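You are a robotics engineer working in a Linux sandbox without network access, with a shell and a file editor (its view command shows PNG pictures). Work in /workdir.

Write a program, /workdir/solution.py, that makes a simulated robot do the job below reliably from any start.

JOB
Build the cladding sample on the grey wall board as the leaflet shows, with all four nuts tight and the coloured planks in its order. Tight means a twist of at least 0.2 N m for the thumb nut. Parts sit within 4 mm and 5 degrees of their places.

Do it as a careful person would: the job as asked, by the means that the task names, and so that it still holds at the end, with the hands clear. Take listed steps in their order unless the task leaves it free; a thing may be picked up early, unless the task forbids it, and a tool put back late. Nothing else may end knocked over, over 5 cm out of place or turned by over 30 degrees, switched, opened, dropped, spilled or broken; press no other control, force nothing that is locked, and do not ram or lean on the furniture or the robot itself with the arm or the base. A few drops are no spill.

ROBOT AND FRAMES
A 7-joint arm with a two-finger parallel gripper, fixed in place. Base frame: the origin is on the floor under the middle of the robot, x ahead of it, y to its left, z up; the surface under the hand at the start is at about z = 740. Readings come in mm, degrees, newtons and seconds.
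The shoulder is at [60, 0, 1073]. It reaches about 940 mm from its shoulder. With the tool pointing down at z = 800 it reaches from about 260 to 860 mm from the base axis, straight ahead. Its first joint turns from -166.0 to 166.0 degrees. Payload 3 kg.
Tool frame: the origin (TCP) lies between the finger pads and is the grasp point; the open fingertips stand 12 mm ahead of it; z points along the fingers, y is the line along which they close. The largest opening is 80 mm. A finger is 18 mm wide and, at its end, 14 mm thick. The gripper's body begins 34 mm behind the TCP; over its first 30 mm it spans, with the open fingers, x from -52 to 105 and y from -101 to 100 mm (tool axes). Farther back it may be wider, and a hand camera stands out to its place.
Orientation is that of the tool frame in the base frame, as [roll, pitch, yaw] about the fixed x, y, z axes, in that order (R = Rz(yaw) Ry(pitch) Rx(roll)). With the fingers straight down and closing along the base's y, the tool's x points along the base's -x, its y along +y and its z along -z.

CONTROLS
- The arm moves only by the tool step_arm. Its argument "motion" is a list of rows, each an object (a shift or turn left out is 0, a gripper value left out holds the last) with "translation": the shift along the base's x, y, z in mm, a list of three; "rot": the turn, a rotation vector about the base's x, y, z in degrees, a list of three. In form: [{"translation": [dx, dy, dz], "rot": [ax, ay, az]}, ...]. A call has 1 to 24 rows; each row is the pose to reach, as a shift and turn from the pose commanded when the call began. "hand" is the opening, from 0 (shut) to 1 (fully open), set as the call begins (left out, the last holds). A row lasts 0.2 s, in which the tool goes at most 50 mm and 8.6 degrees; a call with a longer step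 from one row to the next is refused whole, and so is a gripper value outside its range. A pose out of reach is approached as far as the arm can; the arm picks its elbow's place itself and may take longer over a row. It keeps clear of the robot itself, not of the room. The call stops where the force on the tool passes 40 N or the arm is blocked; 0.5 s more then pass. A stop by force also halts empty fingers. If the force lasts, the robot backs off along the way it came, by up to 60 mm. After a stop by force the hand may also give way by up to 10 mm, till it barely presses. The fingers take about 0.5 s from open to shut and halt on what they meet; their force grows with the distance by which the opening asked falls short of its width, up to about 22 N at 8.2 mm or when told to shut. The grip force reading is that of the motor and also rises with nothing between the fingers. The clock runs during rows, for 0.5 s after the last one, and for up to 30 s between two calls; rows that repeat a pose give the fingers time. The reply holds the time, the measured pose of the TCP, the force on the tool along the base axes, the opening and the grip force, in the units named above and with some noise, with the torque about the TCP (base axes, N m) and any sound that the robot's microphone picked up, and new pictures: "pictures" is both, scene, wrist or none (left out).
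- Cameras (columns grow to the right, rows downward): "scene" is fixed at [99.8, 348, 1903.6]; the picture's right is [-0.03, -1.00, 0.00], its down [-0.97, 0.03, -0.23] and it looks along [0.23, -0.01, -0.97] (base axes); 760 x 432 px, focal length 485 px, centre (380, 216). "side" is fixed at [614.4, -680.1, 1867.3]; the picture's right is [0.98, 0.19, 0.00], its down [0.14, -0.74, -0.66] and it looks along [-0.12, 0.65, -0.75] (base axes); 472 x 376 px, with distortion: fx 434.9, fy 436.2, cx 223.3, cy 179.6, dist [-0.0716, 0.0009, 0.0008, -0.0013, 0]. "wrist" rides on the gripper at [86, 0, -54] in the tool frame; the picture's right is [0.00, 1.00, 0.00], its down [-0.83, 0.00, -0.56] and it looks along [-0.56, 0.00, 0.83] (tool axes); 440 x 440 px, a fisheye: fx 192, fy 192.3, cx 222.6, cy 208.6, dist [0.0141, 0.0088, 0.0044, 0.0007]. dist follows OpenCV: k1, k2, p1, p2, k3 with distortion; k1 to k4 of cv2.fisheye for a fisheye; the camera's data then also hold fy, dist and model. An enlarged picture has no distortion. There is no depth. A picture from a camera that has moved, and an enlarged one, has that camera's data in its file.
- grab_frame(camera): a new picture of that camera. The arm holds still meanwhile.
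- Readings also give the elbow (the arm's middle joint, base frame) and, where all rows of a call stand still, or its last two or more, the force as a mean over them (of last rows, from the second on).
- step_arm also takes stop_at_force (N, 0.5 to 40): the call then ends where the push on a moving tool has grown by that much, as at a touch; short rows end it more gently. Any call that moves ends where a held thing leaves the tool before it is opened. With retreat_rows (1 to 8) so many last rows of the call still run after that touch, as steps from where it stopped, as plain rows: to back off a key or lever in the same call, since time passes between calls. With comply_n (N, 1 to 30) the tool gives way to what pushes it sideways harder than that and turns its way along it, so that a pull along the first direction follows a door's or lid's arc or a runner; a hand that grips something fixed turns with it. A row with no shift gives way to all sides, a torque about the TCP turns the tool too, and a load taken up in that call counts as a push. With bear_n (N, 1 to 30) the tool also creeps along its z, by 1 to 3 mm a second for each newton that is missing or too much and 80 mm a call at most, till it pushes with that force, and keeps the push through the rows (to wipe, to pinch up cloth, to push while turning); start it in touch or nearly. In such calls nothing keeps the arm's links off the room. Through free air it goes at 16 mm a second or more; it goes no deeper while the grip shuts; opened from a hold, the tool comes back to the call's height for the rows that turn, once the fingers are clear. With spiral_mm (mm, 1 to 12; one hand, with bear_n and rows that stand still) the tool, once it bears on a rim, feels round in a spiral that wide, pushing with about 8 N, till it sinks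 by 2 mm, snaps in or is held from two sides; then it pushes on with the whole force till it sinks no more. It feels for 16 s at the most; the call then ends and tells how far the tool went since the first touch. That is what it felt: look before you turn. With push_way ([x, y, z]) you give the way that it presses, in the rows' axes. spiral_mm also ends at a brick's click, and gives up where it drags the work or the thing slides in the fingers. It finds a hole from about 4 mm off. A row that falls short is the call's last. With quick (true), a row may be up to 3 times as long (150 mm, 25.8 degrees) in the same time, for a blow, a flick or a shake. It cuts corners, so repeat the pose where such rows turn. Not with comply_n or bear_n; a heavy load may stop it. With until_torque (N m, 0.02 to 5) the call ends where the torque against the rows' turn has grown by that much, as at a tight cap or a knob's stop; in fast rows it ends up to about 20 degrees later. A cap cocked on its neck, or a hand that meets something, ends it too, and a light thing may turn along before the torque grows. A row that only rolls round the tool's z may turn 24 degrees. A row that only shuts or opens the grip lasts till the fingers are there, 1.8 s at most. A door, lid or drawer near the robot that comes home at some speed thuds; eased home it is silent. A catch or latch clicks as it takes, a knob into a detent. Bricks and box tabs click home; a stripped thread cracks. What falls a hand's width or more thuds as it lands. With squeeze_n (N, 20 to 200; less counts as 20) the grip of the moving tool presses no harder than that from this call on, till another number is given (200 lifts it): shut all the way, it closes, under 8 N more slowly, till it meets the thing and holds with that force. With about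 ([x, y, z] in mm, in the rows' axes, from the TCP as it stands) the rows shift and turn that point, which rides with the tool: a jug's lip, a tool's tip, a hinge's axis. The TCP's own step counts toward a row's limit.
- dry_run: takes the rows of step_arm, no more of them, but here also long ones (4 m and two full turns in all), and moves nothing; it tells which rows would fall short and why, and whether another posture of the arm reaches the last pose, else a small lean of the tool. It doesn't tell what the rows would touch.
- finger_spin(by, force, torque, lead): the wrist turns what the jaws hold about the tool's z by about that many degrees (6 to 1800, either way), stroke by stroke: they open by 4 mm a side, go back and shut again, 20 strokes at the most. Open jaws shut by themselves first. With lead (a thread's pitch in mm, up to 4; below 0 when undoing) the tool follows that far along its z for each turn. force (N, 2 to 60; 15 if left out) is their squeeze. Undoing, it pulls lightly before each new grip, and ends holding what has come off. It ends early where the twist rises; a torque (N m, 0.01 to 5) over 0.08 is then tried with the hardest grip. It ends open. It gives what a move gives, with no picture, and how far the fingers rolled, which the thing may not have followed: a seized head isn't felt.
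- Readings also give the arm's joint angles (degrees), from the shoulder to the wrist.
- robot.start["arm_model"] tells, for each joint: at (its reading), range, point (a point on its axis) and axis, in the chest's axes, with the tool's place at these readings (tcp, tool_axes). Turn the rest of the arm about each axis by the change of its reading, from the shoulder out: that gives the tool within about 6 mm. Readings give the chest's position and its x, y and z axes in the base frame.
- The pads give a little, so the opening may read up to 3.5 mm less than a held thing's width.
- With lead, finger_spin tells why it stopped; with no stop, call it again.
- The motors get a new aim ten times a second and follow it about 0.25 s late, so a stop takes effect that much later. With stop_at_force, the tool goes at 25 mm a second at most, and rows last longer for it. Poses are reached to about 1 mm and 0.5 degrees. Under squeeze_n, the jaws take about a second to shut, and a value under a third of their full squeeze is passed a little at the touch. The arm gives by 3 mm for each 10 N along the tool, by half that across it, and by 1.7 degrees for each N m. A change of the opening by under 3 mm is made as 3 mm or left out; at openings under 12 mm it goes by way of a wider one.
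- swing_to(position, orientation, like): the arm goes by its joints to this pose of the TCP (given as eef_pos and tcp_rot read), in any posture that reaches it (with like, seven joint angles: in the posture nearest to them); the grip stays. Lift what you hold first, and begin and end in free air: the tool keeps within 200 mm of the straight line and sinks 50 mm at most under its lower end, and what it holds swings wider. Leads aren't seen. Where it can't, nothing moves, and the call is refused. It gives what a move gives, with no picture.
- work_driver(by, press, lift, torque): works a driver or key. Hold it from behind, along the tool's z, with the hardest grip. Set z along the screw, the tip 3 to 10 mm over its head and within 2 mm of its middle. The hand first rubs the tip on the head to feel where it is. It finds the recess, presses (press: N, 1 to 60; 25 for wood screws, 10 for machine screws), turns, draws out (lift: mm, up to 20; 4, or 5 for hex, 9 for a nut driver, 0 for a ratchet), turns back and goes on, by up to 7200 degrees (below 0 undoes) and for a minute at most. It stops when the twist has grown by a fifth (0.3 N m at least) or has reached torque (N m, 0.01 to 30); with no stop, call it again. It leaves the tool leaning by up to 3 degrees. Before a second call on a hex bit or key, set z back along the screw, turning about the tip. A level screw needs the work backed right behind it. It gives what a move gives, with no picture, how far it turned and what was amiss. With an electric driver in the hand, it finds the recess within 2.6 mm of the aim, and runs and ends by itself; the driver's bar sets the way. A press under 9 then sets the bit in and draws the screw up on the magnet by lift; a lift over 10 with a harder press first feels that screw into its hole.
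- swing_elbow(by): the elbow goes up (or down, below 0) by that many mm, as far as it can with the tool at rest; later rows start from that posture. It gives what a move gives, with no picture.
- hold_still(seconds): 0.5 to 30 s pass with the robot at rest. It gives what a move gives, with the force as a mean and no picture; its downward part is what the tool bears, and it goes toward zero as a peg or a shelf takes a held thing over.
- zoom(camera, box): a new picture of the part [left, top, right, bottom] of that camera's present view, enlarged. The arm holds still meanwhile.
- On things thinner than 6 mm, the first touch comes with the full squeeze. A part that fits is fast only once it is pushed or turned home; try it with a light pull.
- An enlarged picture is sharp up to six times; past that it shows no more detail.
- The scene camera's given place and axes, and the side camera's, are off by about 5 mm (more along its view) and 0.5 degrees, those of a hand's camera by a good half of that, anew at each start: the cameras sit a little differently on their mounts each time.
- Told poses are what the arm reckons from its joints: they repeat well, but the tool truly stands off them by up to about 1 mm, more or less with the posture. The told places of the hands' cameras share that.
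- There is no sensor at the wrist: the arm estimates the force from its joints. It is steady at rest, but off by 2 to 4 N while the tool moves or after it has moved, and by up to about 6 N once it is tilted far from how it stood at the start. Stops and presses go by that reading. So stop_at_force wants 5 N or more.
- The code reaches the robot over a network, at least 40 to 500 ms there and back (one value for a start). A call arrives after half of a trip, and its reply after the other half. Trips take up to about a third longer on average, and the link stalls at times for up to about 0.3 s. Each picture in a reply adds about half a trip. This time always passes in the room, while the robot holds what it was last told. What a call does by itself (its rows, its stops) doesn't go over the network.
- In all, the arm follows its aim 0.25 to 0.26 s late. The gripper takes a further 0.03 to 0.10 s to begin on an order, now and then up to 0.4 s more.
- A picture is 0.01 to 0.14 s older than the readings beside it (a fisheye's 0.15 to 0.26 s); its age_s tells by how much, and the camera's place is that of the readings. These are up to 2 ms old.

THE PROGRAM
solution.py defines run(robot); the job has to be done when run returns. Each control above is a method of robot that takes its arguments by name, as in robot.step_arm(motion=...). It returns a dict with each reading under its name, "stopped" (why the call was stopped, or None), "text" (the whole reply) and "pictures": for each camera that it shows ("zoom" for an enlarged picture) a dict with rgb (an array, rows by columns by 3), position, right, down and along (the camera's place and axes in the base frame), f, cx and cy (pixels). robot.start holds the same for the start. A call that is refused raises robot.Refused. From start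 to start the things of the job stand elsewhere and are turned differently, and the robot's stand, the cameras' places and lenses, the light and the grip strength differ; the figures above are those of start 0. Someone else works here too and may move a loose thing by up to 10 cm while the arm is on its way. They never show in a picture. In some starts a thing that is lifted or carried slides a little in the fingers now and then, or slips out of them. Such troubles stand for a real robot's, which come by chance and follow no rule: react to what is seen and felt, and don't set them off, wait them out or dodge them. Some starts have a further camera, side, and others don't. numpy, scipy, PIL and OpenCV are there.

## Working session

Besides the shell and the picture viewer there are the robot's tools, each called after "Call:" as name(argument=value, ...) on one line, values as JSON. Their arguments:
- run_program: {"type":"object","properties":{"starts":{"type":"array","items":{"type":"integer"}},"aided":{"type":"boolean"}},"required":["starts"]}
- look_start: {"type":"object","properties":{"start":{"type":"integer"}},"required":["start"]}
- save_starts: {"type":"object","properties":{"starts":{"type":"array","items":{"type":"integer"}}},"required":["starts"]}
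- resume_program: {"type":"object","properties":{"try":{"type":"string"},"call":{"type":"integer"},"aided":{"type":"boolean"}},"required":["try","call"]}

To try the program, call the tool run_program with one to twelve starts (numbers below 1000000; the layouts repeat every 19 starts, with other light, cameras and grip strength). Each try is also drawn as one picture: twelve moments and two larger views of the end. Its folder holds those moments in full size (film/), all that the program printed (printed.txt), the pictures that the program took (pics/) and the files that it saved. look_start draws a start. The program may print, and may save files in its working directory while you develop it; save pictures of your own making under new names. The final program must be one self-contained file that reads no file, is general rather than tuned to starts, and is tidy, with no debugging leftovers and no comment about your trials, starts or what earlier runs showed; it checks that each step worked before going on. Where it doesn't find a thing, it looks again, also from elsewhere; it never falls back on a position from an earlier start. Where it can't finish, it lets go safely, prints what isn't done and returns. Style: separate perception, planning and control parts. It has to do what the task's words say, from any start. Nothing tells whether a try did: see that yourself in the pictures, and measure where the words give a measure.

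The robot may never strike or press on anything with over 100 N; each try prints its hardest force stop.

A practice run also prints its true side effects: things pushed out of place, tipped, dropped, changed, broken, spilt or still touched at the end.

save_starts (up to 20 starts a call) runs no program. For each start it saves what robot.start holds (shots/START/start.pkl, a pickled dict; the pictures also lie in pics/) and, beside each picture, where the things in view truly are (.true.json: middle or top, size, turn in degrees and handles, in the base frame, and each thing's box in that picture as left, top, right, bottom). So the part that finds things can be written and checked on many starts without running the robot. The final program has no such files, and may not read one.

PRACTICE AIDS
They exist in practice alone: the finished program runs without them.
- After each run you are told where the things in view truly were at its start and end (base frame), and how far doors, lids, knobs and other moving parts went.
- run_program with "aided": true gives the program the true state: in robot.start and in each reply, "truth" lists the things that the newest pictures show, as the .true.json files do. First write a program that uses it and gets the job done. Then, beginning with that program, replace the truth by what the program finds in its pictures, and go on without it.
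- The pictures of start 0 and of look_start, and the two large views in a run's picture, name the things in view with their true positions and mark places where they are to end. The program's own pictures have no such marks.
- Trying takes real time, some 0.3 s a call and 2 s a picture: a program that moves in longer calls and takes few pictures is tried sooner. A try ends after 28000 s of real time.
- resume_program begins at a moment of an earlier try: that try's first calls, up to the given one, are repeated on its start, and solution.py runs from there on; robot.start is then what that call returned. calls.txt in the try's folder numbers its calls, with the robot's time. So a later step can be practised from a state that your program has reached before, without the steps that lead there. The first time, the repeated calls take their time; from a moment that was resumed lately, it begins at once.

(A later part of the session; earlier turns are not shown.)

```bash
cd /workdir && cat src/35_moves.py src/36_rescue.py src/38_seats.py
```

```text
# ======================================================================================
# Planning: how to take hold of a part, and where to take it
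# ======================================================================================

TILTS = {0: 0.0, 12: 0.6, -12: 0.9, 24: 2.0, -23: 2.4, 33: 3.0, -32: 3.6, 42: 4.5}
PRESS_TILTS = (0, 12, 22, 30, 37)
TIGHTEST = 1.5
NUT_OPENING = 32.0

# A grip's tool pose is in the base frame, and the held part's pose in the tool frame. The play is
# the room beside each open finger; the hand comes in from where it stands back by the stand-off.
Grip = namedtuple('Grip', 'tool held width play cost standoff', defaults=[25.0 * UP])
# A move takes a part to a target pose: a seat on the board, or (seat None) a spot on the table.
Move = namedtuple('Move', 'part grip target seat cost')
# A drag bears on a part with the shut fingers, in the grip's tool pose, and slides it along.
Drag = namedtuple('Drag', 'part grip slide cost')


def grips_on(part):
    """Grips on an upright part, none reaching below it, regardless of its neighbours."""
    floor = transform(part.pose, part.kind.shape.corners)[:, 2].min()
    tips = block_corners(finger_blocks(0.0)[0])
    grips = []
    for point, closing, width, cost in part.kind.pinches:
        line = part.pose[:3, :3] @ direction(closing)
        for side, tilt in itertools.product((-90.0, 90.0), TILTS):
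            tool = tool_pose(transform(part.pose, point), bearing(line) + side, tilt) @ shift(z=-5.0)
            tool = raised(tool, max(0.0, floor + 2.0 - transform(tool, tips)[:, 2].min()))
            grips.append(Grip(tool, inverse(tool) @ part.pose, width, None, cost + TILTS[tilt]))
    return within_reach(grips)


def within_reach(grips):
    loads = strain([grip.tool for grip in grips]) if grips else []
    return [grip._replace(cost=grip.cost + 2.0 * load ** 2)
            for grip, load in zip(grips, loads) if load <= 1.0]


def pin_pinch(bracket, tool):
    """The tool, turned as it is, with its fingertips astride the bracket's pin."""
    tool = moved_to(tool, transform(bracket, BRACKET_PIN) + 5.0 * UP) @ shift(z=-8.0)
    lowest = transform(tool, block_corners(finger_blocks(0.0)[0]))[:, 2].min()
    return raised(tool, transform(bracket, BRACKET_PIN)[2] + 2.0 - lowest)


def way_down(tool, standoff=25.0 * UP):
    return [shift(*offset) @ tool for offset in (
        0.0 * standoff, 0.5 * standoff, standoff, standoff + 22.0 * UP, standoff + 45.0 * UP)]


def room_for(tool, width, obstacles, widest=6.0, standoff=25.0 * UP):
    """The best play for the open fingers at this pose, and what its tightness costs."""
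    gap = Hand(width + 2 * widest).gap(way_down(tool, standoff), obstacles)
    play = float(np.clip((widest + gap) / 2, TIGHTEST, widest))
    if play < widest:
        narrower = Hand(width + 2 * play).gap(way_down(tool, standoff), obstacles)
        play, gap = (play, narrower) if narrower > gap + 0.1 else (widest, gap)
    room = min(gap, play)
    return play, (0.4 * max(0.0, 4.5 - room) ** 2 if room >= TIGHTEST else np.inf)


def free_grips(part, obstacles):
    """The grips for which the part's surroundings leave room, the best first."""
    grips, itself = [], Boxes([part.solid])
    for grip in grips_on(part):
        play, cost = room_for(grip.tool, grip.width, obstacles)
        if cost < np.inf and Boxes([(grip.tool, HAND_BODY)]).gap(itself) > 2.0:
            grips.append(grip._replace(play=play, cost=grip.cost + cost))
    return sorted(grips, key=lambda grip: grip.cost)


def turns_of(kind, pose):
    return [pose @ turn('z', 360.0 * i / kind.turns) for i in range(kind.turns)]


def travel_cost(start, goal):
    return (distance(start, goal) + 2.0 * abs(twist_of(start) - twist_of(goal))) / 600.0


def plan_direct(bench, part, seats, obstacles, tool_now=None):
    """The best move that takes the part to one of the seats in one grip, or None."""
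    options = []
    for grip, seat in itertools.product(free_grips(part, obstacles), seats):
        for target in turns_of(part.kind, bench.board @ seat):
            tool = target @ inverse(grip.held)
            if part.kind is not NUTS or tool[2, 2] < -0.999:
                cost = grip.cost + 0.5 * abs(twist_of(tool)) / 180.0
                cost += 0.0 if tool_now is None else travel_cost(tool_now, grip.tool)
                options.append((Move(part, grip, target, seat, cost), tool))
    loads = strain([tool for _, tool in options]) if options else []
    ranked = sorted(((move.cost + 3.0 * load ** 2, move, tool)
                     for (move, tool), load in zip(options, loads) if load <= 0.9), key=lambda o: o[0])
    best = Move(part, None, None, None, np.inf)
    for cost, move, tool in ranked:
        if cost >= best.cost:
            break
        cost += room_for(tool, move.grip.width, obstacles, 4.5)[1]
        best = move._replace(cost=cost) if cost < best.cost else best
    return best if best.grip else None


def spots_for(bench, part, grips, obstacles, lie=None, margin=24.0, good=lambda target: True):
    """The best move that sets the part down on a good spot with a free margin round it, or None.
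    The lie is the part's pose over the spot, but for a turn; it is upright if left out."""
    table, grips = bench.table, grips[:6]
    lie = turn('z', bearing(part.pose[:3, 0])) if lie is None else lie
    points = transform(table.pose, grid(table.half.max(), 30.0))
    radii = np.linalg.norm((points - SHOULDER)[:, :2], axis=1)
    points = points[table.holds(points, 45.0) & (radii > 330.0) & (radii < 770.0)]
    yaws = np.arange(-180.0, 180.0, 20.0)
    targets = np.array([flat(*point, yaw) @ lie for point in points for yaw in yaws])
    efforts = np.linalg.norm(points - part.pose[:3, 3], axis=1)[:, None] / 150.0 + np.abs(yaws) / 120.0
    tools = np.array([targets @ inverse(grip.held) for grip in grips])
    loads = strain(tools).reshape(len(tools), -1) if grips else np.zeros((0, len(targets)))
    costs = efforts.ravel() + 3.0 * loads ** 2 + np.array([grip.cost for grip in grips])[:, None]
    costs[loads > 0.9] = np.inf
    refused, tests = set(), 0
    for index in np.argsort(costs, axis=None)[:4000]:
        which, spot = np.unravel_index(index, costs.shape)
        if costs[which, spot] == np.inf or tests > 40:
            break
        if spot in refused:
            continue
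        grip, target = grips[which], targets[spot]
        if not _is_free(table, part.kind.shape, target, obstacles, margin):
            refused.add(spot)
        elif room_for(tools[which, spot], grip.width, obstacles, 4.5)[1] < 1.0:
            tests += 1
            if good(target):
                return Move(part, grip, target, None, costs[which, spot])
            refused.add(spot)
    return None


def _is_free(table, shape, pose, obstacles, margin):
    level = flat(*pose[:2, 3], TABLE_Z, bearing(pose[:3, np.argmin(np.abs(pose[2, :2]))]))
    corners = transform(inverse(level) @ pose, shape.corners)
    low, high = corners.min(0), corners.max(0)
    space = (low[0] - margin, high[0] + margin, low[1] - margin, high[1] + margin, 1.0, high[2] + 30.0)
    return (table.holds(transform(pose, shape.corners), margin).all()
            and Boxes([(level, [space])]).gap(obstacles) > 0.0)


def plan_regrip(bench, part, seats):
    """A move to a spot on the table from where the part can go straight to a seat."""
    obstacles = bench.obstacles(without=[part])

    def good(target):
        move = plan_direct(bench, Part(part.kind, target), seats, obstacles)
        return move is not None and move.cost < 5.0

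    return spots_for(bench, part, free_grips(part, obstacles), obstacles, good=good)


def presses_on(part, obstacles):
    """Poses, as grips of no width, in which the shut fingertips bear on the part; the best first.
    Each comes with the point that it bears on."""
    tips = np.vstack([block_corners(block) for block in finger_blocks(0.0)[[0, 4]]])
    away, options = bearing(part.middle - SHOULDER), []
    for tilt, aside, roll in itertools.product(PRESS_TILTS, (0, -25, 25), range(0, 360, 30)):
        axes = turn('z', away + aside) @ turn('y', 180.0 - tilt) @ turn('z', roll - aside)
        corners = transform(axes, tips)
        lowest = corners[corners[:, 2] < corners[:, 2].min() + 1.0].mean(0)
        for point in transform(part.pose, np.reshape(part.kind.presses, (-1, 3))):
            cost = tilt / 30.0 + abs(axes[2, 1]) * 3.0 + np.linalg.norm(point - part.middle) / 60.0
            options.append((Grip(moved_to(axes, point - lowest), None, 0.0, 0.0, cost), point))
    loads = strain([press.tool for press, _ in options]) if options else []
    options = [(press._replace(cost=press.cost + 3.0 * load ** 2), point)
               for (press, point), load in zip(options, loads) if load <= 1.0]
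    hand, itself = Hand(0.0), Boxes([part.solid])
    clear = ((press, point) for press, point in sorted(options, key=lambda option: option[0].cost)
             if hand.gap(way_down(raised(press.tool, 5.0)), itself) > 4.0
             and hand.gap(way_down(press.tool), obstacles) > 5.0)
    return list(itertools.islice(clear, 25))


def along(pose, slide):
    return [shift(*part * slide) @ pose for part in np.linspace(0.0, 1.0, 9)]


def stays_upright(part, point, slide):
    """Whether the part slides rather than tips over when it is dragged by this point."""
    centre = point + (point[2] - TABLE_Z) * (0.7 * unit(slide) - UP) + 3.0 * UP
    return blocks_hold(part.kind.shape.hull - (-3, 3, -3, 3, 0, 0),
                       transform(inverse(part.pose), [centre]))[0]


def plan_drag(bench, part, obstacles):
    """The best drag that takes the part to where it can be gripped, or None."""
    presses, shape = presses_on(part, obstacles), part.kind.shape
    needed = min(Boxes([(raised(part.pose, 5.0), shape.hull)]).gap(obstacles), 8.0) - 0.5
    best = Drag(part, None, None, np.inf)
    for length, heading in itertools.product((35, 60, 90, 125, 170), range(0, 360, 15)) if presses else ():
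        slide = length * direction(heading)
        swept = [(raised(pose, 5.0), shape.hull) for pose in along(part.pose, slide)]
        moved = Part(part.kind, shift(*slide) @ part.pose)
        effort = length / 70.0
        if (effort >= best.cost or Boxes(swept).gap(obstacles) < needed
                or not bench.table.holds(transform(moved.pose, shape.corners), 10.0).all()):
            continue
        grips = free_grips(moved, obstacles)
        for press, point in presses if grips else ():
            cost, tools = effort + grips[0].cost + press.cost, along(press.tool, slide)
            if cost >= best.cost:
                break
            if (stays_upright(part, point, slide) and strain(tools).max() <= 1.0
                    and Hand(0.0).gap(tools + way_down(tools[-1]), obstacles) > 5.0):
                best = Drag(part, press, slide, cost)
    return best if best.grip else None


def spaces_wanted(bench, part):
    """The spaces that the ways of getting at the part would take up if it had no neighbours."""
    fixed = bench.obstacles(without=bench.loose)
    for grip in (free_grips if part.is_upright else free_holds)(part, fixed)[:8]:
        yield Hand(grip.width + 2 * grip.play).boxes(way_down(grip.tool, grip.standoff))
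    drag = part.stands and plan_drag(bench, part, fixed)
    if drag:
        tools = along(drag.grip.tool, drag.slide)
        held = Part(part.kind, inverse(tools[0]) @ part.pose)
        yield Hand(FULL_OPENING, held).boxes(way_down(tools[0]) + tools + way_down(tools[-1]))


def plan_clearing(bench, part):
    """A move that takes away a neighbour which keeps the hand from the part."""
    for space in spaces_wanted(bench, part):
        for other in bench.loose:
            if other is part or not other.stands or space.gap(Boxes([other.solid])) > 8.0:
                continue
            obstacles = bench.obstacles(without=[other])
            move = spots_for(bench, other, free_grips(other, obstacles), obstacles,
                             good=lambda target: space.gap(Boxes([(target, other.kind.shape.hull)])) > 12.0)
            move = move or plan_drag(bench, other, obstacles)
            if move:
                return move
    return None


def plan_move(bench, kind, seats, tool_now):
    """The next move or drag toward getting a part of this kind onto one of the seats, or None."""
    rescues = (plan_rescue(bench, part, seats if part.kind is kind else []) for part in bench.fallen())
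    rescue = next(filter(None, rescues), None)
    if rescue:
        return rescue
    parts = sorted((part for part in bench.of_kind(kind) if part.stands),
                   key=lambda part: np.linalg.norm(part.middle - bench.hub))
    around = {part: bench.obstacles(without=[part]) for part in parts}
    direct = [plan_direct(bench, part, seats, around[part], tool_now) for part in parts]
    best = min(filter(None, direct), key=lambda move: move.cost, default=None)
    if best and best.cost < 7.0:
        return best
    regrips = (plan_regrip(bench, part, seats) for part in parts)
    drags = (plan_drag(bench, part, around[part]) for part in parts)
    clearings = (plan_clearing(bench, part) for part in parts + bench.fallen())
    return next(filter(None, itertools.chain(regrips, [best], drags, clearings)), None)


def plan_strokes(axis, obstacles):
    """The yaws, from first to last, between which the hand can best turn a nut clockwise."""
    yaws = bearing(axis - SHOULDER) + np.arange(160.0, -71.0, -10.0)
    tools = [tool_pose(axis, yaw) for yaw in yaws]
    free = [load <= 0.9 and Hand(NUT_OPENING).gap([tool], obstacles) > 2.0
            for tool, load in zip(tools, strain(tools))]
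    runs, count = ndimage.label(free)
    if not count:
        return None
    longest = yaws[runs == 1 + np.argmax(np.bincount(runs)[1:])]
    spare = max(0.0, longest[0] - longest[-1] - 180.0) / 2
    return longest[0] - spare, longest[-1] + spare


# ======================================================================================
# Planning: setting a fallen part back on its feet
# ======================================================================================

WAYS_UP = sphere(3000)
HOLD_TILTS = (0, 12, -12, 24, -22, 33, -30, 41)
LAYING_TILTS = (0, 15, -15, 28, -26, 38, -33, 46, -40, 54)
LAYING_ROLLS = (0, 15, -15, 30, -30, 45, -45, 55, -55)
HIGHEST_RELEASE = 55.0


def holds_on(part):
    """Grips on a part that lies any way. The fingers may close a little askew, and so turn it."""
    floor = transform(part.pose, part.kind.shape.skin)[:, 2].min()
    grips = []
    for (point, line, width), side in itertools.product(part.kind.holds, (-1.0, 1.0)):
        point, line = transform(part.pose, point), side * part.pose[:3, :3] @ line
        slope = np.degrees(np.arcsin(np.clip(line[2], -1.0, 1.0)))
        rolls = [roll for roll in {slope, 0.0, slope - 12.0, slope + 12.0, slope - 22.0, slope + 22.0}
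                 if abs(roll - slope) < 23.0 and abs(roll) < 33.0]
        for roll, tilt in itertools.product(rolls, HOLD_TILTS):
            tool = flat(*point, bearing(line) - 90.0) @ turn('x', roll) @ turn('y', 180.0 + tilt) @ shift(z=-5.0)
            slant = 12.0 * np.sin(np.radians(abs(roll - slope)))
            tips = np.vstack([block_corners(block) for block in finger_blocks(width + 2 * slant + 8.0)[[0, 4]]])
            tool = raised(tool, max(0.0, floor + 2.0 - transform(tool, tips)[:, 2].min()))
            aside, _, depth = transform(inverse(tool), point)
            if depth < FINGER_TIP - 0.5 and abs(aside) < 8.0:
                turned = about(point, turn_between(line, tool[:3, 1])) @ part.pose
                held = inverse(tool) @ turned
                held[1, 3] -= transform(inverse(tool), point)[1]
                cost = (abs(tilt) / 14.0 + abs(roll) / 20.0 + abs(roll - slope) / 8.0 + (depth - 5.0) / 5.0
                        + np.linalg.norm(point - transform(part.pose, part.kind.shape.mass_centre)) / 35.0)
                grips.append(Grip(tool, held, width, slant, cost, -28.0 * tool[:3, 2]))
    return within_reach(grips)


def free_holds(part, obstacles):
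    """The holds for which the part itself and its surroundings leave room, the best first."""
    grips, blocks = [], part.kind.shape.blocks
    for grip in holds_on(part):
        if Boxes([(np.eye(4), finger_blocks(grip.width + 2.0))]).gap(Boxes([(grip.held, blocks)])) < 0.5:
            continue
        play, cost = room_for(grip.tool, grip.width + 2 * grip.play, obstacles, 5.0, grip.standoff)
        hand = Hand(grip.width + 2 * (grip.play + play))
        if (cost < np.inf and hand.opening <= FULL_OPENING
                and hand.gap(way_down(grip.tool, grip.standoff), Boxes([(part.pose, blocks)])) > 1.0):
            grips.append(grip._replace(play=grip.play + play, cost=grip.cost + cost))
    return sorted(grips, key=lambda grip: grip.cost)


@functools.cache
def toppling(kind):
    """For each of the ways up in which a part may be let go on the table: how far from upright
    it may at worst come to rest, and how far it topples on the way."""
    ups, arms = WAYS_UP, kind.shape.mass_centre - kind.shape.skin
    for _ in range(300):
        arm = arms[(ups @ arms.T).argmax(1)]
        ups = unit(ups - np.radians(0.7) * _across(arm, ups))
    leans = np.degrees(np.arccos(np.clip(np.abs(ups[:, 2]) if kind.two_faced else ups[:, 2], -1, 1)))
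    near = WAYS_UP @ WAYS_UP.T > np.cos(np.radians(6.0))
    return (near * leans).max(1), np.degrees(np.arccos(np.clip(_dot(ups, WAYS_UP)[:, 0], -1, 1)))


def ways_to_lay(kind, grip):
    """The cheapest poses over a spot in which to let go of a part in this grip, with their costs.
    A part that cannot be set upright at once is left to topple toward it."""
    heading = turn('z', tool_yaw(grip.tool))
    tools = [heading @ turn('x', roll) @ turn('y', 180.0 + tilt)
             for roll, tilt in itertools.product(LAYING_ROLLS, LAYING_TILTS)]
    tools.append(turn_between((grip.tool @ grip.held)[:3, 2], UP) @ moved_to(grip.tool, 0.0))
    tools = np.array(tools)
    poses = tools @ grip.held
    lowest = (poses[:, 2, :3] @ kind.shape.skin.T).min(1) + poses[:, 2, 3]
    drops = np.maximum(0.0, lowest + 2.0 - Hand(grip.width + 9.0).lowest(tools))
    leans, falls = (values[(poses[:, 2, :3] @ WAYS_UP.T).argmax(1)] for values in toppling(kind))
    costs = leans / 5.0 + falls / 15.0 + drops / 5.0 + 4.0 * (1.0 + tools[:, 2, 2]) + 3.0 * np.abs(tools[:, 2, 1])
    costs[(drops > HIGHEST_RELEASE) | (tools[:, 2, 2] > -0.45)] = np.inf
    return [(costs[i], shift(*-transform(poses[i], kind.shape.middle)[:2], drops[i] - lowest[i]) @ poses[i])
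            for i in np.argsort(costs)[:4] if costs[i] < np.inf]


def plan_laying(bench, part, grips, obstacles):
    """The move that best lays the part on the table in one of these grips, or None."""
    options = [(grip.cost + cost, grip, lie) for grip in grips
               for cost, lie in ways_to_lay(part.kind, grip)]
    options.sort(key=lambda option: option[0])
    for _, grip, lie in options[:12] + options[12::max(1, len(options) // 20)]:
        move = spots_for(bench, part, [grip], obstacles, lie, 24.0 if lie[2, 2] > 0.99 else 40.0)
        if move:
            return move
    return None


def plan_rescue(bench, part, seats):
    """The next move for a fallen part, or None: to a seat if it is upright, or else to the table."""
    obstacles, move = bench.obstacles(without=[part]), None
    if part.is_upright:
        seats = [seat for seat in seats if lies_on(part, bench.board @ seat)] or seats
        move = (plan_direct(bench, part, seats, obstacles)
                or spots_for(bench, part, free_grips(part, obstacles), obstacles))
    return move or plan_laying(bench, part, free_holds(part, obstacles), obstacles)


# ======================================================================================
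# Planning: where the parts belong
# ======================================================================================

NUT_SEAT_Z = 14.0
SEAT_TOLERANCE = 3.8


def _spanning(first, second, height):
    """The pose midway between two points, with its x running from the first to the second."""
    return flat(*((first + second) / 2)[:2], height, bearing(second - first))


def _fitted_points(bench, kind, point):
    return [transform(part.pose, point) for part in bench.fitted if part.kind is kind]


def all_seats(bench, kind, order):
    """The seats for a kind of part in the board's frame, true to the parts that carry it."""
    if kind is PADS:
        return [flat(i * STUD_X, j * 89.0, 0.0, 90.0 - j * 90.0) for i, j in CORNERS]
    if kind is BRACKETS:
        return [flat(i * STUD_X, j * 75.5, 10.0, 90.0 - j * 90.0) for i, j in CORNERS]
    if kind is NUTS:
        return [shift(i * STUD_X, j * STUD_Y, STUD_HEIGHT) for i, j in CORNERS]
    if kind is SLABS:
        return [np.eye(4)]
    if kind is RAILS:
        pins = sorted(_fitted_points(bench, BRACKETS, BRACKET_PIN), key=lambda pin: pin[0])
        return [_spanning(*(pin for pin in pins if side * pin[1] > 0), 50.0) for side in (-1, 1)]
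    rails = sorted(_fitted_points(bench, RAILS, (0.0, 0.0, 0.0)), key=lambda middle: middle[1])
    return [shift(x=PLANK_PLACES[order.index(kind)]) @ _spanning(*rails, 60.0)]


def open_seats(bench, kind, order):
    return [seat for seat in all_seats(bench, kind, order)
            if not any(part.kind is kind and distance(part.pose, seat) < 25.0 for part in bench.fitted)]


def lies_on(part, seat):
    """Whether the part is on this seat; a nut may be anywhere on its stud."""
    if part.kind is NUTS:
        aside, below = np.linalg.norm((part.pose - seat)[:2, 3]), (seat - part.pose)[2, 3]
        return part.is_upright and aside < 2.0 and below > -2.0
    return min(part.kind.shape.stray(part.pose, pose) for pose in turns_of(part.kind, seat)) < SEAT_TOLERANCE
```

```bash
cd /workdir && cat src/40_arm.py src/50_survey.py
```

```text
# ======================================================================================
# Control: the arm, the gripper and the cameras
# ======================================================================================

ROWS_PER_CALL = 24
LEAST_SQUEEZE = 2.0
MOST_ROLL = 15.0


class Setback(Exception):
    """A step went wrong in a way that a fresh look and another try may mend."""


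class Mislaid(Setback):
    """A part has come to lie somewhere near the given pose, in whatever way."""

    def __init__(self, message, part):
        super().__init__(message)
        self.part = part


class Arm:
    """Moves the tool, keeps the latest readings, and takes calibrated pictures. Its poses are
    those of the fingers, which stand off the told tool frame by the calibrated offset. The
    part that it holds, if any, is posed in the tool frame."""

    def __init__(self, robot):
        self.robot = robot
        self.offset = np.eye(4)
        self._read(robot.start)
        self.aim = self.pose
        self.held = None
        picture = robot.grab_frame(camera='wrist')['pictures']['wrist']
        self.lens = Lens(picture)
        self.mount = inverse(self.pose) @ told_camera(picture)

    def _read(self, reply):
        self.reply = reply
        told = shift(*reply['eef_pos'])
        told[:3, :3] = Rotation.from_euler('xyz', reply['tcp_rot'], degrees=True).as_matrix()
        self.pose = told @ self.offset
        self.width, self.squeeze = reply['gripper_width'], reply['gripper_force']
        self.joints = np.array(reply['joint angles'])
        return reply['stopped']

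    def correct_camera(self, correction):
        self.mount = self.mount @ correction

    def correct_fingers(self, offset):
        self.offset, self.pose, self.aim = (p @ offset for p in (self.offset, self.pose, self.aim))
        self.mount = inverse(offset) @ self.mount

    @property
    def hand(self):
        return Hand(self.width, self.held)

    def held_at(self, tool):
        """The held part in the base frame, with the tool at this pose."""
        return Part(self.held.kind, tool @ self.held.pose)

    def follow(self, poses, opening=None, **options):
        """Goes through the poses, one per row. Gives the reason if it was stopped. A slip is
        noticed some two rows late."""
        if opening is not None:
            options['hand'] = float(np.clip(opening / FULL_OPENING, 0.0, 1.0))
        back = inverse(self.offset)
        for first in range(0, len(poses), ROWS_PER_CALL):
            chunk, width = poses[first:first + ROWS_PER_CALL], self.width
            path = [self.aim] + chunk
            rows = [{'translation': (pose @ back - self.aim @ back)[:3, 3].tolist(),
                     'rot': rotation_between(self.aim, pose).tolist()} for pose in chunk]
            stopped = self._read(self.robot.step_arm(motion=rows, **options))
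            if stopped and "row's line" in stopped:
                self.aim = nearest_on_path(path, self.pose)
            else:
                self.aim = self.pose if stopped or 'bear_n' in options else chunk[-1]
            if self.held and (self.width < 0.4 * width or self.squeeze < LEAST_SQUEEZE):
                reached = np.argmin([distance(pose, self.pose) for pose in path])
                part, self.held = self.held_at(path[max(0, reached - 2)]), None
                raise Mislaid(f'the {part.kind.name} slipped out of the fingers', part)
            if stopped:
                return stopped
        return None

    def move(self, target, step=40.0, **options):
        """A straight move, with at most step mm per row."""
        return self.follow(between(self.aim, target, step), **options)

    def travel(self, corners, step=40.0, **options):
        """Goes through free air, pausing at each corner."""
        poses = [pose for start, end in zip([self.aim] + corners, corners)
                 for pose in between(start, end, step) + [end]]
        stopped = self.follow(poses, **options)
        self.trim(1.0 if distance(self.pose, self.aim) + angle_between(self.pose, self.aim) > 3.0 else 0.3)
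        return stopped

    @property
    def is_contorted(self):
        return abs(self.joints[2]) > 70.0 or abs(self.joints[4]) > 80.0

    def ease(self):
        """Long moves roll the upper arm and swing the elbow aside. Undoes that in steps so small
        that the tool keeps its place."""
        lean, roll = np.abs(self.joints[1:3])
        if roll > MOST_ROLL and not self.is_contorted:
            for steps_left in range(int(roll * np.sqrt(lean) / 85.0) + 1, 0, -1):
                self.swing_to(self.aim, 1.0 / steps_left)
            self.trim()

    def swing_to(self, pose, part=1.0):
        """Goes to the pose by the joints, and by this part toward the posture with the elbow up."""
        told, (_, lean, _, elbow, _, wrist, _) = pose @ inverse(self.offset), self.joints
        easy = bearing(told[:3, 3] - SHOULDER), lean, 0.0, elbow, 0.0, wrist, -twist_of(told)
        angles = Rotation.from_matrix(told[:3, :3]).as_euler('xyz', degrees=True)
        like = self.joints + part * (easy - self.joints)
        try:
            reply = self.robot.swing_to(position=told[:3, 3].tolist(), orientation=angles.tolist(),
                                        like=like.tolist())
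        except self.robot.Refused:
            return
        stopped = self._read(reply)
        self.aim = self.pose if stopped else pose

    def trim(self, part=1.0):
        """Makes later moves allow for this part of what the tool stands off its aim by."""
        error = part * np.r_[(self.pose - self.aim)[:3, 3], rotation_between(self.aim, self.pose)]
        self.aim = moved_to(nudge(error) @ self.aim, self.aim[:3, 3] + error[:3])

    def settle(self, target):
        """Works off the last tenths of a mm by which the fingers stand to one side of the target."""
        across = target[:3, 1]
        for _ in range(5):
            error = (self.pose - target)[:3, 3] @ across
            if abs(error) < 0.2:
                return
            self.follow([shift(*-0.5 * error * across) @ self.aim])

    def search_hole(self):
        """Bears down and feels round in a small spiral until the tool sinks."""
        self.follow([self.aim] * 3, bear_n=9.0, spiral_mm=2.5, push_way=[0.0, 0.0, -1.0])

    def feel(self, target, force, step=5.0):
        """A slow straight move that ends at a touch. As the force is only estimated, a touch
        counts when a second push gets no farther. Gives whether there was one."""
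        for _ in range(6):
            before = self.pose
            if not self.move(target, step, stop_at_force=force):
                return False
            if distance(before, self.pose) < 1.5:
                break
        return True

    def set_opening(self, opening):
        self.held = None
        self.follow([self.aim] * 3, opening)

    def look(self, points=None, border=8.0):
        """A wrist picture: the whole of it, or enlarged so that it just shows the points."""
        box = None if points is None else self._box_around(points, border)
        if box is None:
            picture = self.robot.grab_frame(camera='wrist')['pictures']['wrist']
        else:
            picture = self.robot.zoom(camera='wrist', box=box)['pictures']['zoom']
        hand = np.vstack([PALM, finger_blocks(self.width) + (-1.5, 1.5, -0.5, 0.5, 0, 0.5)])
        return View(picture, self.pose @ self.mount, [(self.pose, hand)], self.pose)

    def _box_around(self, points, border):
        """The part of the picture to enlarge, or None if that would show no more detail."""
        pixels = self.lens.pixels(transform(inverse(self.pose @ self.mount), points))
        pixels = np.clip(pixels, 0, self.lens.size)
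        low, high = pixels.min(0) - border, pixels.max(0) + border
        size = max((high - low).max(), 100.0)
        if size > 0.6 * self.lens.size[0]:
            return None
        corner = np.clip((low + high - size) / 2, 0, self.lens.size - size)
        return [float(value) for value in np.floor([*corner, *(corner + size)])]


# ======================================================================================
# Control: getting about, and looking the bench over
# ======================================================================================

# Twist of the hand, its height, and how far the camera stands back from the board's middle.
CALIBRATION_STANCES = [(-90, 960, 30), (-45, 900, 60), (0, 980, 60), (0, 880, 90), (45, 900, 60),
                       (90, 960, 30), (160, 950, -60)]
# Spots over the table (see Table.spot), and the hand's turn from looking toward the back.
LOOKOUTS = [(-0.56, -0.25, 0), (0.56, -0.25, 0), (0.0, -0.45, 0), (0.5, 0.2, -45), (-0.5, 0.2, 45),
            (-0.6, -0.6, 60), (0.6, -0.6, -60), (0.0, -0.2, 180)]
# Twists of the hand for seeing a thing from all sides.
ROUND_TWISTS = (-70.0, 10.0, 90.0, 150.0)
LEAST_SUPPORT = 0.42
NEAR_LEVEL = (4.0, 4.0, 0.5, 0.0, 0.0, 1.0)


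class Unfinished(Exception):
    """The job cannot go on."""


class Scout:
    """Takes the hand about without touching anything, and keeps the bench's model up to date."""

    def __init__(self, arm):
        self.arm = arm
        self.bench = None

    def go(self, target, opening=None):
        """Goes round all that is known to be in the way. An empty hand takes the given opening."""
        arm, bench = self.arm, self.bench
        opening = None if arm.held else opening
        hand = Hand(max(arm.width, opening or 0.0), arm.held)
        corners = plan_route(arm.aim, target, hand, bench.obstacles(), bench.hub)
        if corners is None:
            raise Setback('there is no clear way for the hand')
        stopped = arm.travel(corners, 30.0 if arm.held else 42.0, opening=opening)
        if stopped or distance(arm.pose, target) > 6.0 or angle_between(arm.pose, target) > 3.0:
            raise Setback(f'the hand did not get there ({stopped or "out of reach"})')
        arm.ease()

    def go_near(self, pose, opening=FULL_OPENING):
        hand = Hand(opening, self.arm.held)
        self.go(vantage(pose, hand, self.bench.obstacles(), self.bench.hub), opening)

    def withdraw(self):
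        """Takes the hand high over the table, and unwinds the arm there if it needs that."""
        arm, hub = self.arm, self.bench.hub
        pose = tool_pose((*hub[:2], HIGHEST - 50.0), bearing(hub - SHOULDER))
        try:
            self.go_near(pose)
        finally:
            if arm.is_contorted and arm.pose[2, 3] > TABLE_Z + 220.0:
                arm.swing_to(arm.aim)

    def lookout(self, x, y, turned):
        table = self.bench.table
        self.go_near(tool_pose(table.spot(x, y, 300.0), bearing(table.pose[:3, 1]) + turned))
        return self.arm.look()

    def open_up(self):
        """Finds the table, the board and the leaflet, calibrates the hand's camera, and finds
        the parts. Gives the order of the planks."""
        views = [self._face_table()]
        self._find_board_and_leaflet(views)
        correction = self._calibrate()
        for view in views:
            view.camera = view.camera @ correction
        order = self._read_leaflet()
        self._measure_table(views)
        for view in views:
            self.bench.take_in(view)
        self.search(LOOKOUTS[2:])
        return order

    def search(self, lookouts=LOOKOUTS, kinds=KIT):
        """Looks from one place after another until no part of these kinds is missing."""
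        for spot in lookouts:
            if set(kinds) & set(self.bench.missing()):
                self.bench.take_in(self.lookout(*spot))

    def _face_table(self):
        """Brings the hand high over the table's middle, shifting it before turning it, as a
        wall may be near. Gives the picture from there."""
        arm = self.arm
        arm.travel([raised(arm.aim, HIGHEST - arm.aim[2, 3])], opening=FULL_OPENING)
        views = [arm.look()]
        for _ in range(3):
            table = find_table(views)
            if table is None:
                raise Unfinished('the table is not in view')
            self.bench = Bench(table)
            hub = tool_pose((*self.bench.hub[:2], HIGHEST), bearing(self.bench.hub - SHOULDER))
            if distance(arm.aim, hub) < 60.0 and angle_between(arm.aim, hub) < 10.0:
                break
            arm.travel([moved_to(arm.aim, hub[:3, 3]), hub])
            arm.ease()
            views.append(arm.look())
        return views[-1]

    def _find_board_and_leaflet(self, views):
        """Looks beyond the table's edges too, as large things may hide where it goes on."""
        bench = self.bench
        for spot in LOOKOUTS[2:] + LOOKOUTS[:2]:
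            region = Table(bench.table.pose, bench.table.half + 400.0)
            if bench.board is None:
                boards = find_parts(Overhead(views[-1]), region, [WALL_BOARD])
                bench.board = self._facing_robot(boards[0].pose) if boards else None
            if bench.leaflet is None:
                bench.leaflet = find_leaflet(Overhead(views[-1], bench.screens(), radius=600.0), region)
            if bench.board is not None and bench.leaflet is not None:
                bench.table = find_table(views, bench.footprints())
                return
            views.append(self.lookout(*spot))
            bench.table = find_table(views) or bench.table
        raise Unfinished('the board or the leaflet was not found')

    def _measure_table(self, views):
        """Looks at both ends of the table, and again farther out if it proves longer."""
        bench = self.bench
        for _ in range(3):
            views += [self.lookout(*spot) for spot in LOOKOUTS[:2]]
            before, bench.table = bench.table, find_table(views, bench.footprints())
            if bench.table.half[0] < before.half[0] + 80.0:
                break
        bench.table.walls = [(0, 1)] + [(side, 0) for side in (-1, 1)
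                                        if not is_open_side(views, bench.table, side)]

    def _facing_robot(self, board):
        """The board is the same either way round; its x is taken to run to the robot's right."""
        rightward = board[:3, 0] @ self.bench.table.pose[:3, 0] > 0
        return board if rightward else board @ turn('z', 180.0)

    def _calibrate(self):
        arm, bench = self.arm, self.bench
        for _ in range(3):
            middle = bench.board[:3, 3]
            away, views = bearing(middle - SHOULDER), []
            for twist, height, back in CALIBRATION_STANCES:
                spot = middle + (86.0 - back) * direction(away + twist) - 30.0 * direction(away)
                self.go_near(tool_pose((*spot[:2], height), away + twist))
                views.append(arm.look(transform(bench.board, BOARD.corners)))
            correction, board = calibrate_camera(views, bench.board)
            if min(fit_pose([view], BOARD, board, (0, 0, 0, 0, 0, 0.01)).support for view in views) > 0.55:
                break
            self.relocate_board()
        else:
            raise Unfinished("the hand's camera could not be calibrated")
        bench.board = board
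        arm.correct_camera(correction)
        for back in (130.0, 80.0, 180.0):
            spot = middle - back * direction(away)
            self.go_near(tool_pose((*spot[:2], TABLE_Z + 110.0), away), 40.0)
            fit = locate_fingers(arm.look(transform(arm.pose, FingerMarks(arm.width).points)), arm.width)
            if fit.support > 0.75:
                arm.correct_fingers(fit.pose)
                break
        return correction

    def _read_leaflet(self):
        bench = self.bench
        for back, aside in ((230.0, 0.0), (190.0, 100.0), (260.0, -60.0)):
            foot = bench.leaflet @ inverse(LEAFLET_LEAN)
            self.go_near(foot @ tool_pose((aside, -back + 70.0, 230.0), 90.0, -12.0))
            sheet = block_corners((-230, 230, -10, 200, 0, 0))
            view = self.arm.look(transform(bench.leaflet, sheet))
            aligned = align_leaflet(view, bench.leaflet)
            slip = (inverse(bench.leaflet) @ aligned)[0, 3]
            fit = fit_pose([view], LEAFLET, bench.leaflet @ shift(x=slip), slack=3.0)
            order = read_order(view, align_leaflet(view, fit.pose))
            if order:
                bench.leaflet = fit.pose
                return order
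        raise Unfinished('the order of the planks could not be read from the leaflet')

    def relocate_board(self):
        """Finds the board again, with all that is on it, in case it has been moved."""
        bench, assembly = self.bench, self.bench.assembly()
        for spot in LOOKOUTS[2:]:
            view = self.lookout(*spot)
            rough = locate_near(view, assembly, bench.board, 120.0, 30.0)
            guesses = bench.board, locate_near(view, assembly, rough, 20.0, 6.0)
            stayed, moved = (fit_pose([view], assembly, guess, slack=3.0) for guess in guesses)
            if moved.support > max(0.5, stayed.support + 0.1):
                bench.board = moved.pose
            if max(stayed.support, moved.support) > 0.5:
                return
        raise Unfinished('the board was lost from view')

    def look_round(self, point):
        """Whole and enlarged pictures of what lies about this point, from several sides."""
        arm, pairs = self.arm, []
        away = bearing(point - SHOULDER)
        for twist in sorted(ROUND_TWISTS, key=lambda angle: abs(angle - twist_of(arm.aim))):
            spot = point + 10.0 * direction(away + twist)
            self.go_near(tool_pose((*spot[:2], point[2] + 190.0), away + twist))
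            pairs.append((arm.look(), arm.look(point + block_corners((-85, 85, -85, 85, 10, 50)))))
        return pairs

    def find_near(self, kind, point):
        """Looks for a part that lies any way near this point. Gives whether it was found."""
        bench, radius = self.bench, kind.shape.radius
        for least in (0.8, 0.6):
            point = np.r_[point[:2], TABLE_Z]
            pairs = self.look_round(point)
            part = find_fallen(pairs, bench.table, kind, point, radius + 100.0, bench.things())
            if part is None or part.match < 0.45:
                break
            if part.match > least:
                bench.loose.append(part)
                for whole, _ in pairs[::2]:
                    bench.take_in(whole)
                return True
            point = part.middle
        return False

    def hunt(self, kind):
        """Looks for a part that lies any way: where one was last seen, and wherever its paint shows."""
        tried = []
        for place in self._likely_places(kind):
            if all(np.linalg.norm((place - other)[:2]) > 55.0 for other in tried):
                if self.find_near(kind, place):
                    return
                tried.append(place)
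            if len(tried) > 14:
                break
        raise Unfinished(f'a {kind.name} cannot be found')

    def _likely_places(self, kind):
        bench = self.bench
        lost = [part.middle for part in bench.mislaid + bench.vanished[::-1] if part.kind is kind]
        yield from lost[:1]
        for spot in LOOKOUTS:
            solids = [(pose, shape.hull) for pose, shape in bench.things()]
            places = unexplained_paint(self.lookout(*spot), bench.table, kind, solids)
            yield from sorted(places, key=lambda place: np.linalg.norm(place - (lost or [bench.hub])[0]))[:3]
        yield from transform(bench.board, [(i * 80.0, j * 65.0, 0.0) for i, j in CORNERS])
        yield from lost[1:]

    def inspect(self, part):
        """Looks closely at a loose part under the hand, and at its neighbours. Gives the part
        as it now lies, or None if it is not there."""
        arm, bench = self.arm, self.bench
        if part.stands:
            bench.take_in(arm.look())
            part = next((other for other in bench.of_kind(part.kind)
                         if other.stands and np.linalg.norm(other.middle - part.middle) < 25.0), None)
        if part is None:
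            return None
        view = arm.look(transform(part.pose, part.kind.shape.corners), border=14.0)
        screens = bench.screens() + [other.solid for other in bench.loose if other is not part]
        if part.stands:
            fit = refine(view, part.kind, part.pose, 6.0, screens)
        else:
            fit = fit_pose([view], part.kind.shape, part.pose, (2, 2, 0, 0, 0, 2), screens=screens, slack=2.5)
        if fit.support < LEAST_SUPPORT:
            bench.forget(part)
            if not part.stands:
                raise Mislaid(f'the fallen {part.kind.name} has shifted', part)
            return None
        part.pose, part.detail = fit.pose, view.scale(part.middle)
        return part

    def sight_board(self, view, screens):
        """The board's pose as this view shows it, with the error that the arm has here."""
        bench, assembly = self.bench, self.bench.assembly()
        fit = fit_pose([view], assembly, bench.board, NEAR_LEVEL, screens=screens)
        if fit.support < 0.6:
            guess = locate_near(view, assembly, bench.board, 16.0, 5.0, screens)
            other = fit_pose([view], assembly, guess, NEAR_LEVEL, screens=screens, slack=2.5)
            fit = other if other.support > fit.support + 0.05 else fit
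        if fit.support < LEAST_SUPPORT:
            raise Setback('the board is not where it was')
        bench.board = raised(fit.pose, TABLE_Z + BOARD_THICKNESS - fit.pose[2, 3])
        return fit.pose

    def look_at_seat(self, kind, seat):
        """A close view of a seat on the board, and of the part in the hand."""
        arm = self.arm
        corners = kind.shape.corners
        around = transform(self.bench.board @ seat, np.vstack([corners, grid(45.0, 45.0)]))
        held = transform(arm.pose @ arm.held.pose, corners) if arm.held else around
        return arm.look(np.vstack([around, held]))

    def measure_on_board(self, parts, freedom):
        """Fits of the parts (posed in the board's frame, the first one under the hand) to a close
        view, given in the board's frame."""
        bench = self.bench
        view = self.look_at_seat(parts[0].kind, parts[0].pose)
        solids = {part: (bench.board @ part.pose, part.kind.shape.hull) for part in parts + bench.fitted}
        board = self.sight_board(view, [solids[part] for part in parts if part not in bench.fitted])
        fits = [fit_pose([view], part.kind.shape, board @ part.pose, freedom, board, slack=2.5,
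                         screens=[solid for other, solid in solids.items() if other is not part])
                for part in parts]
        return [fit._replace(pose=inverse(board) @ fit.pose) for fit in fits]
```

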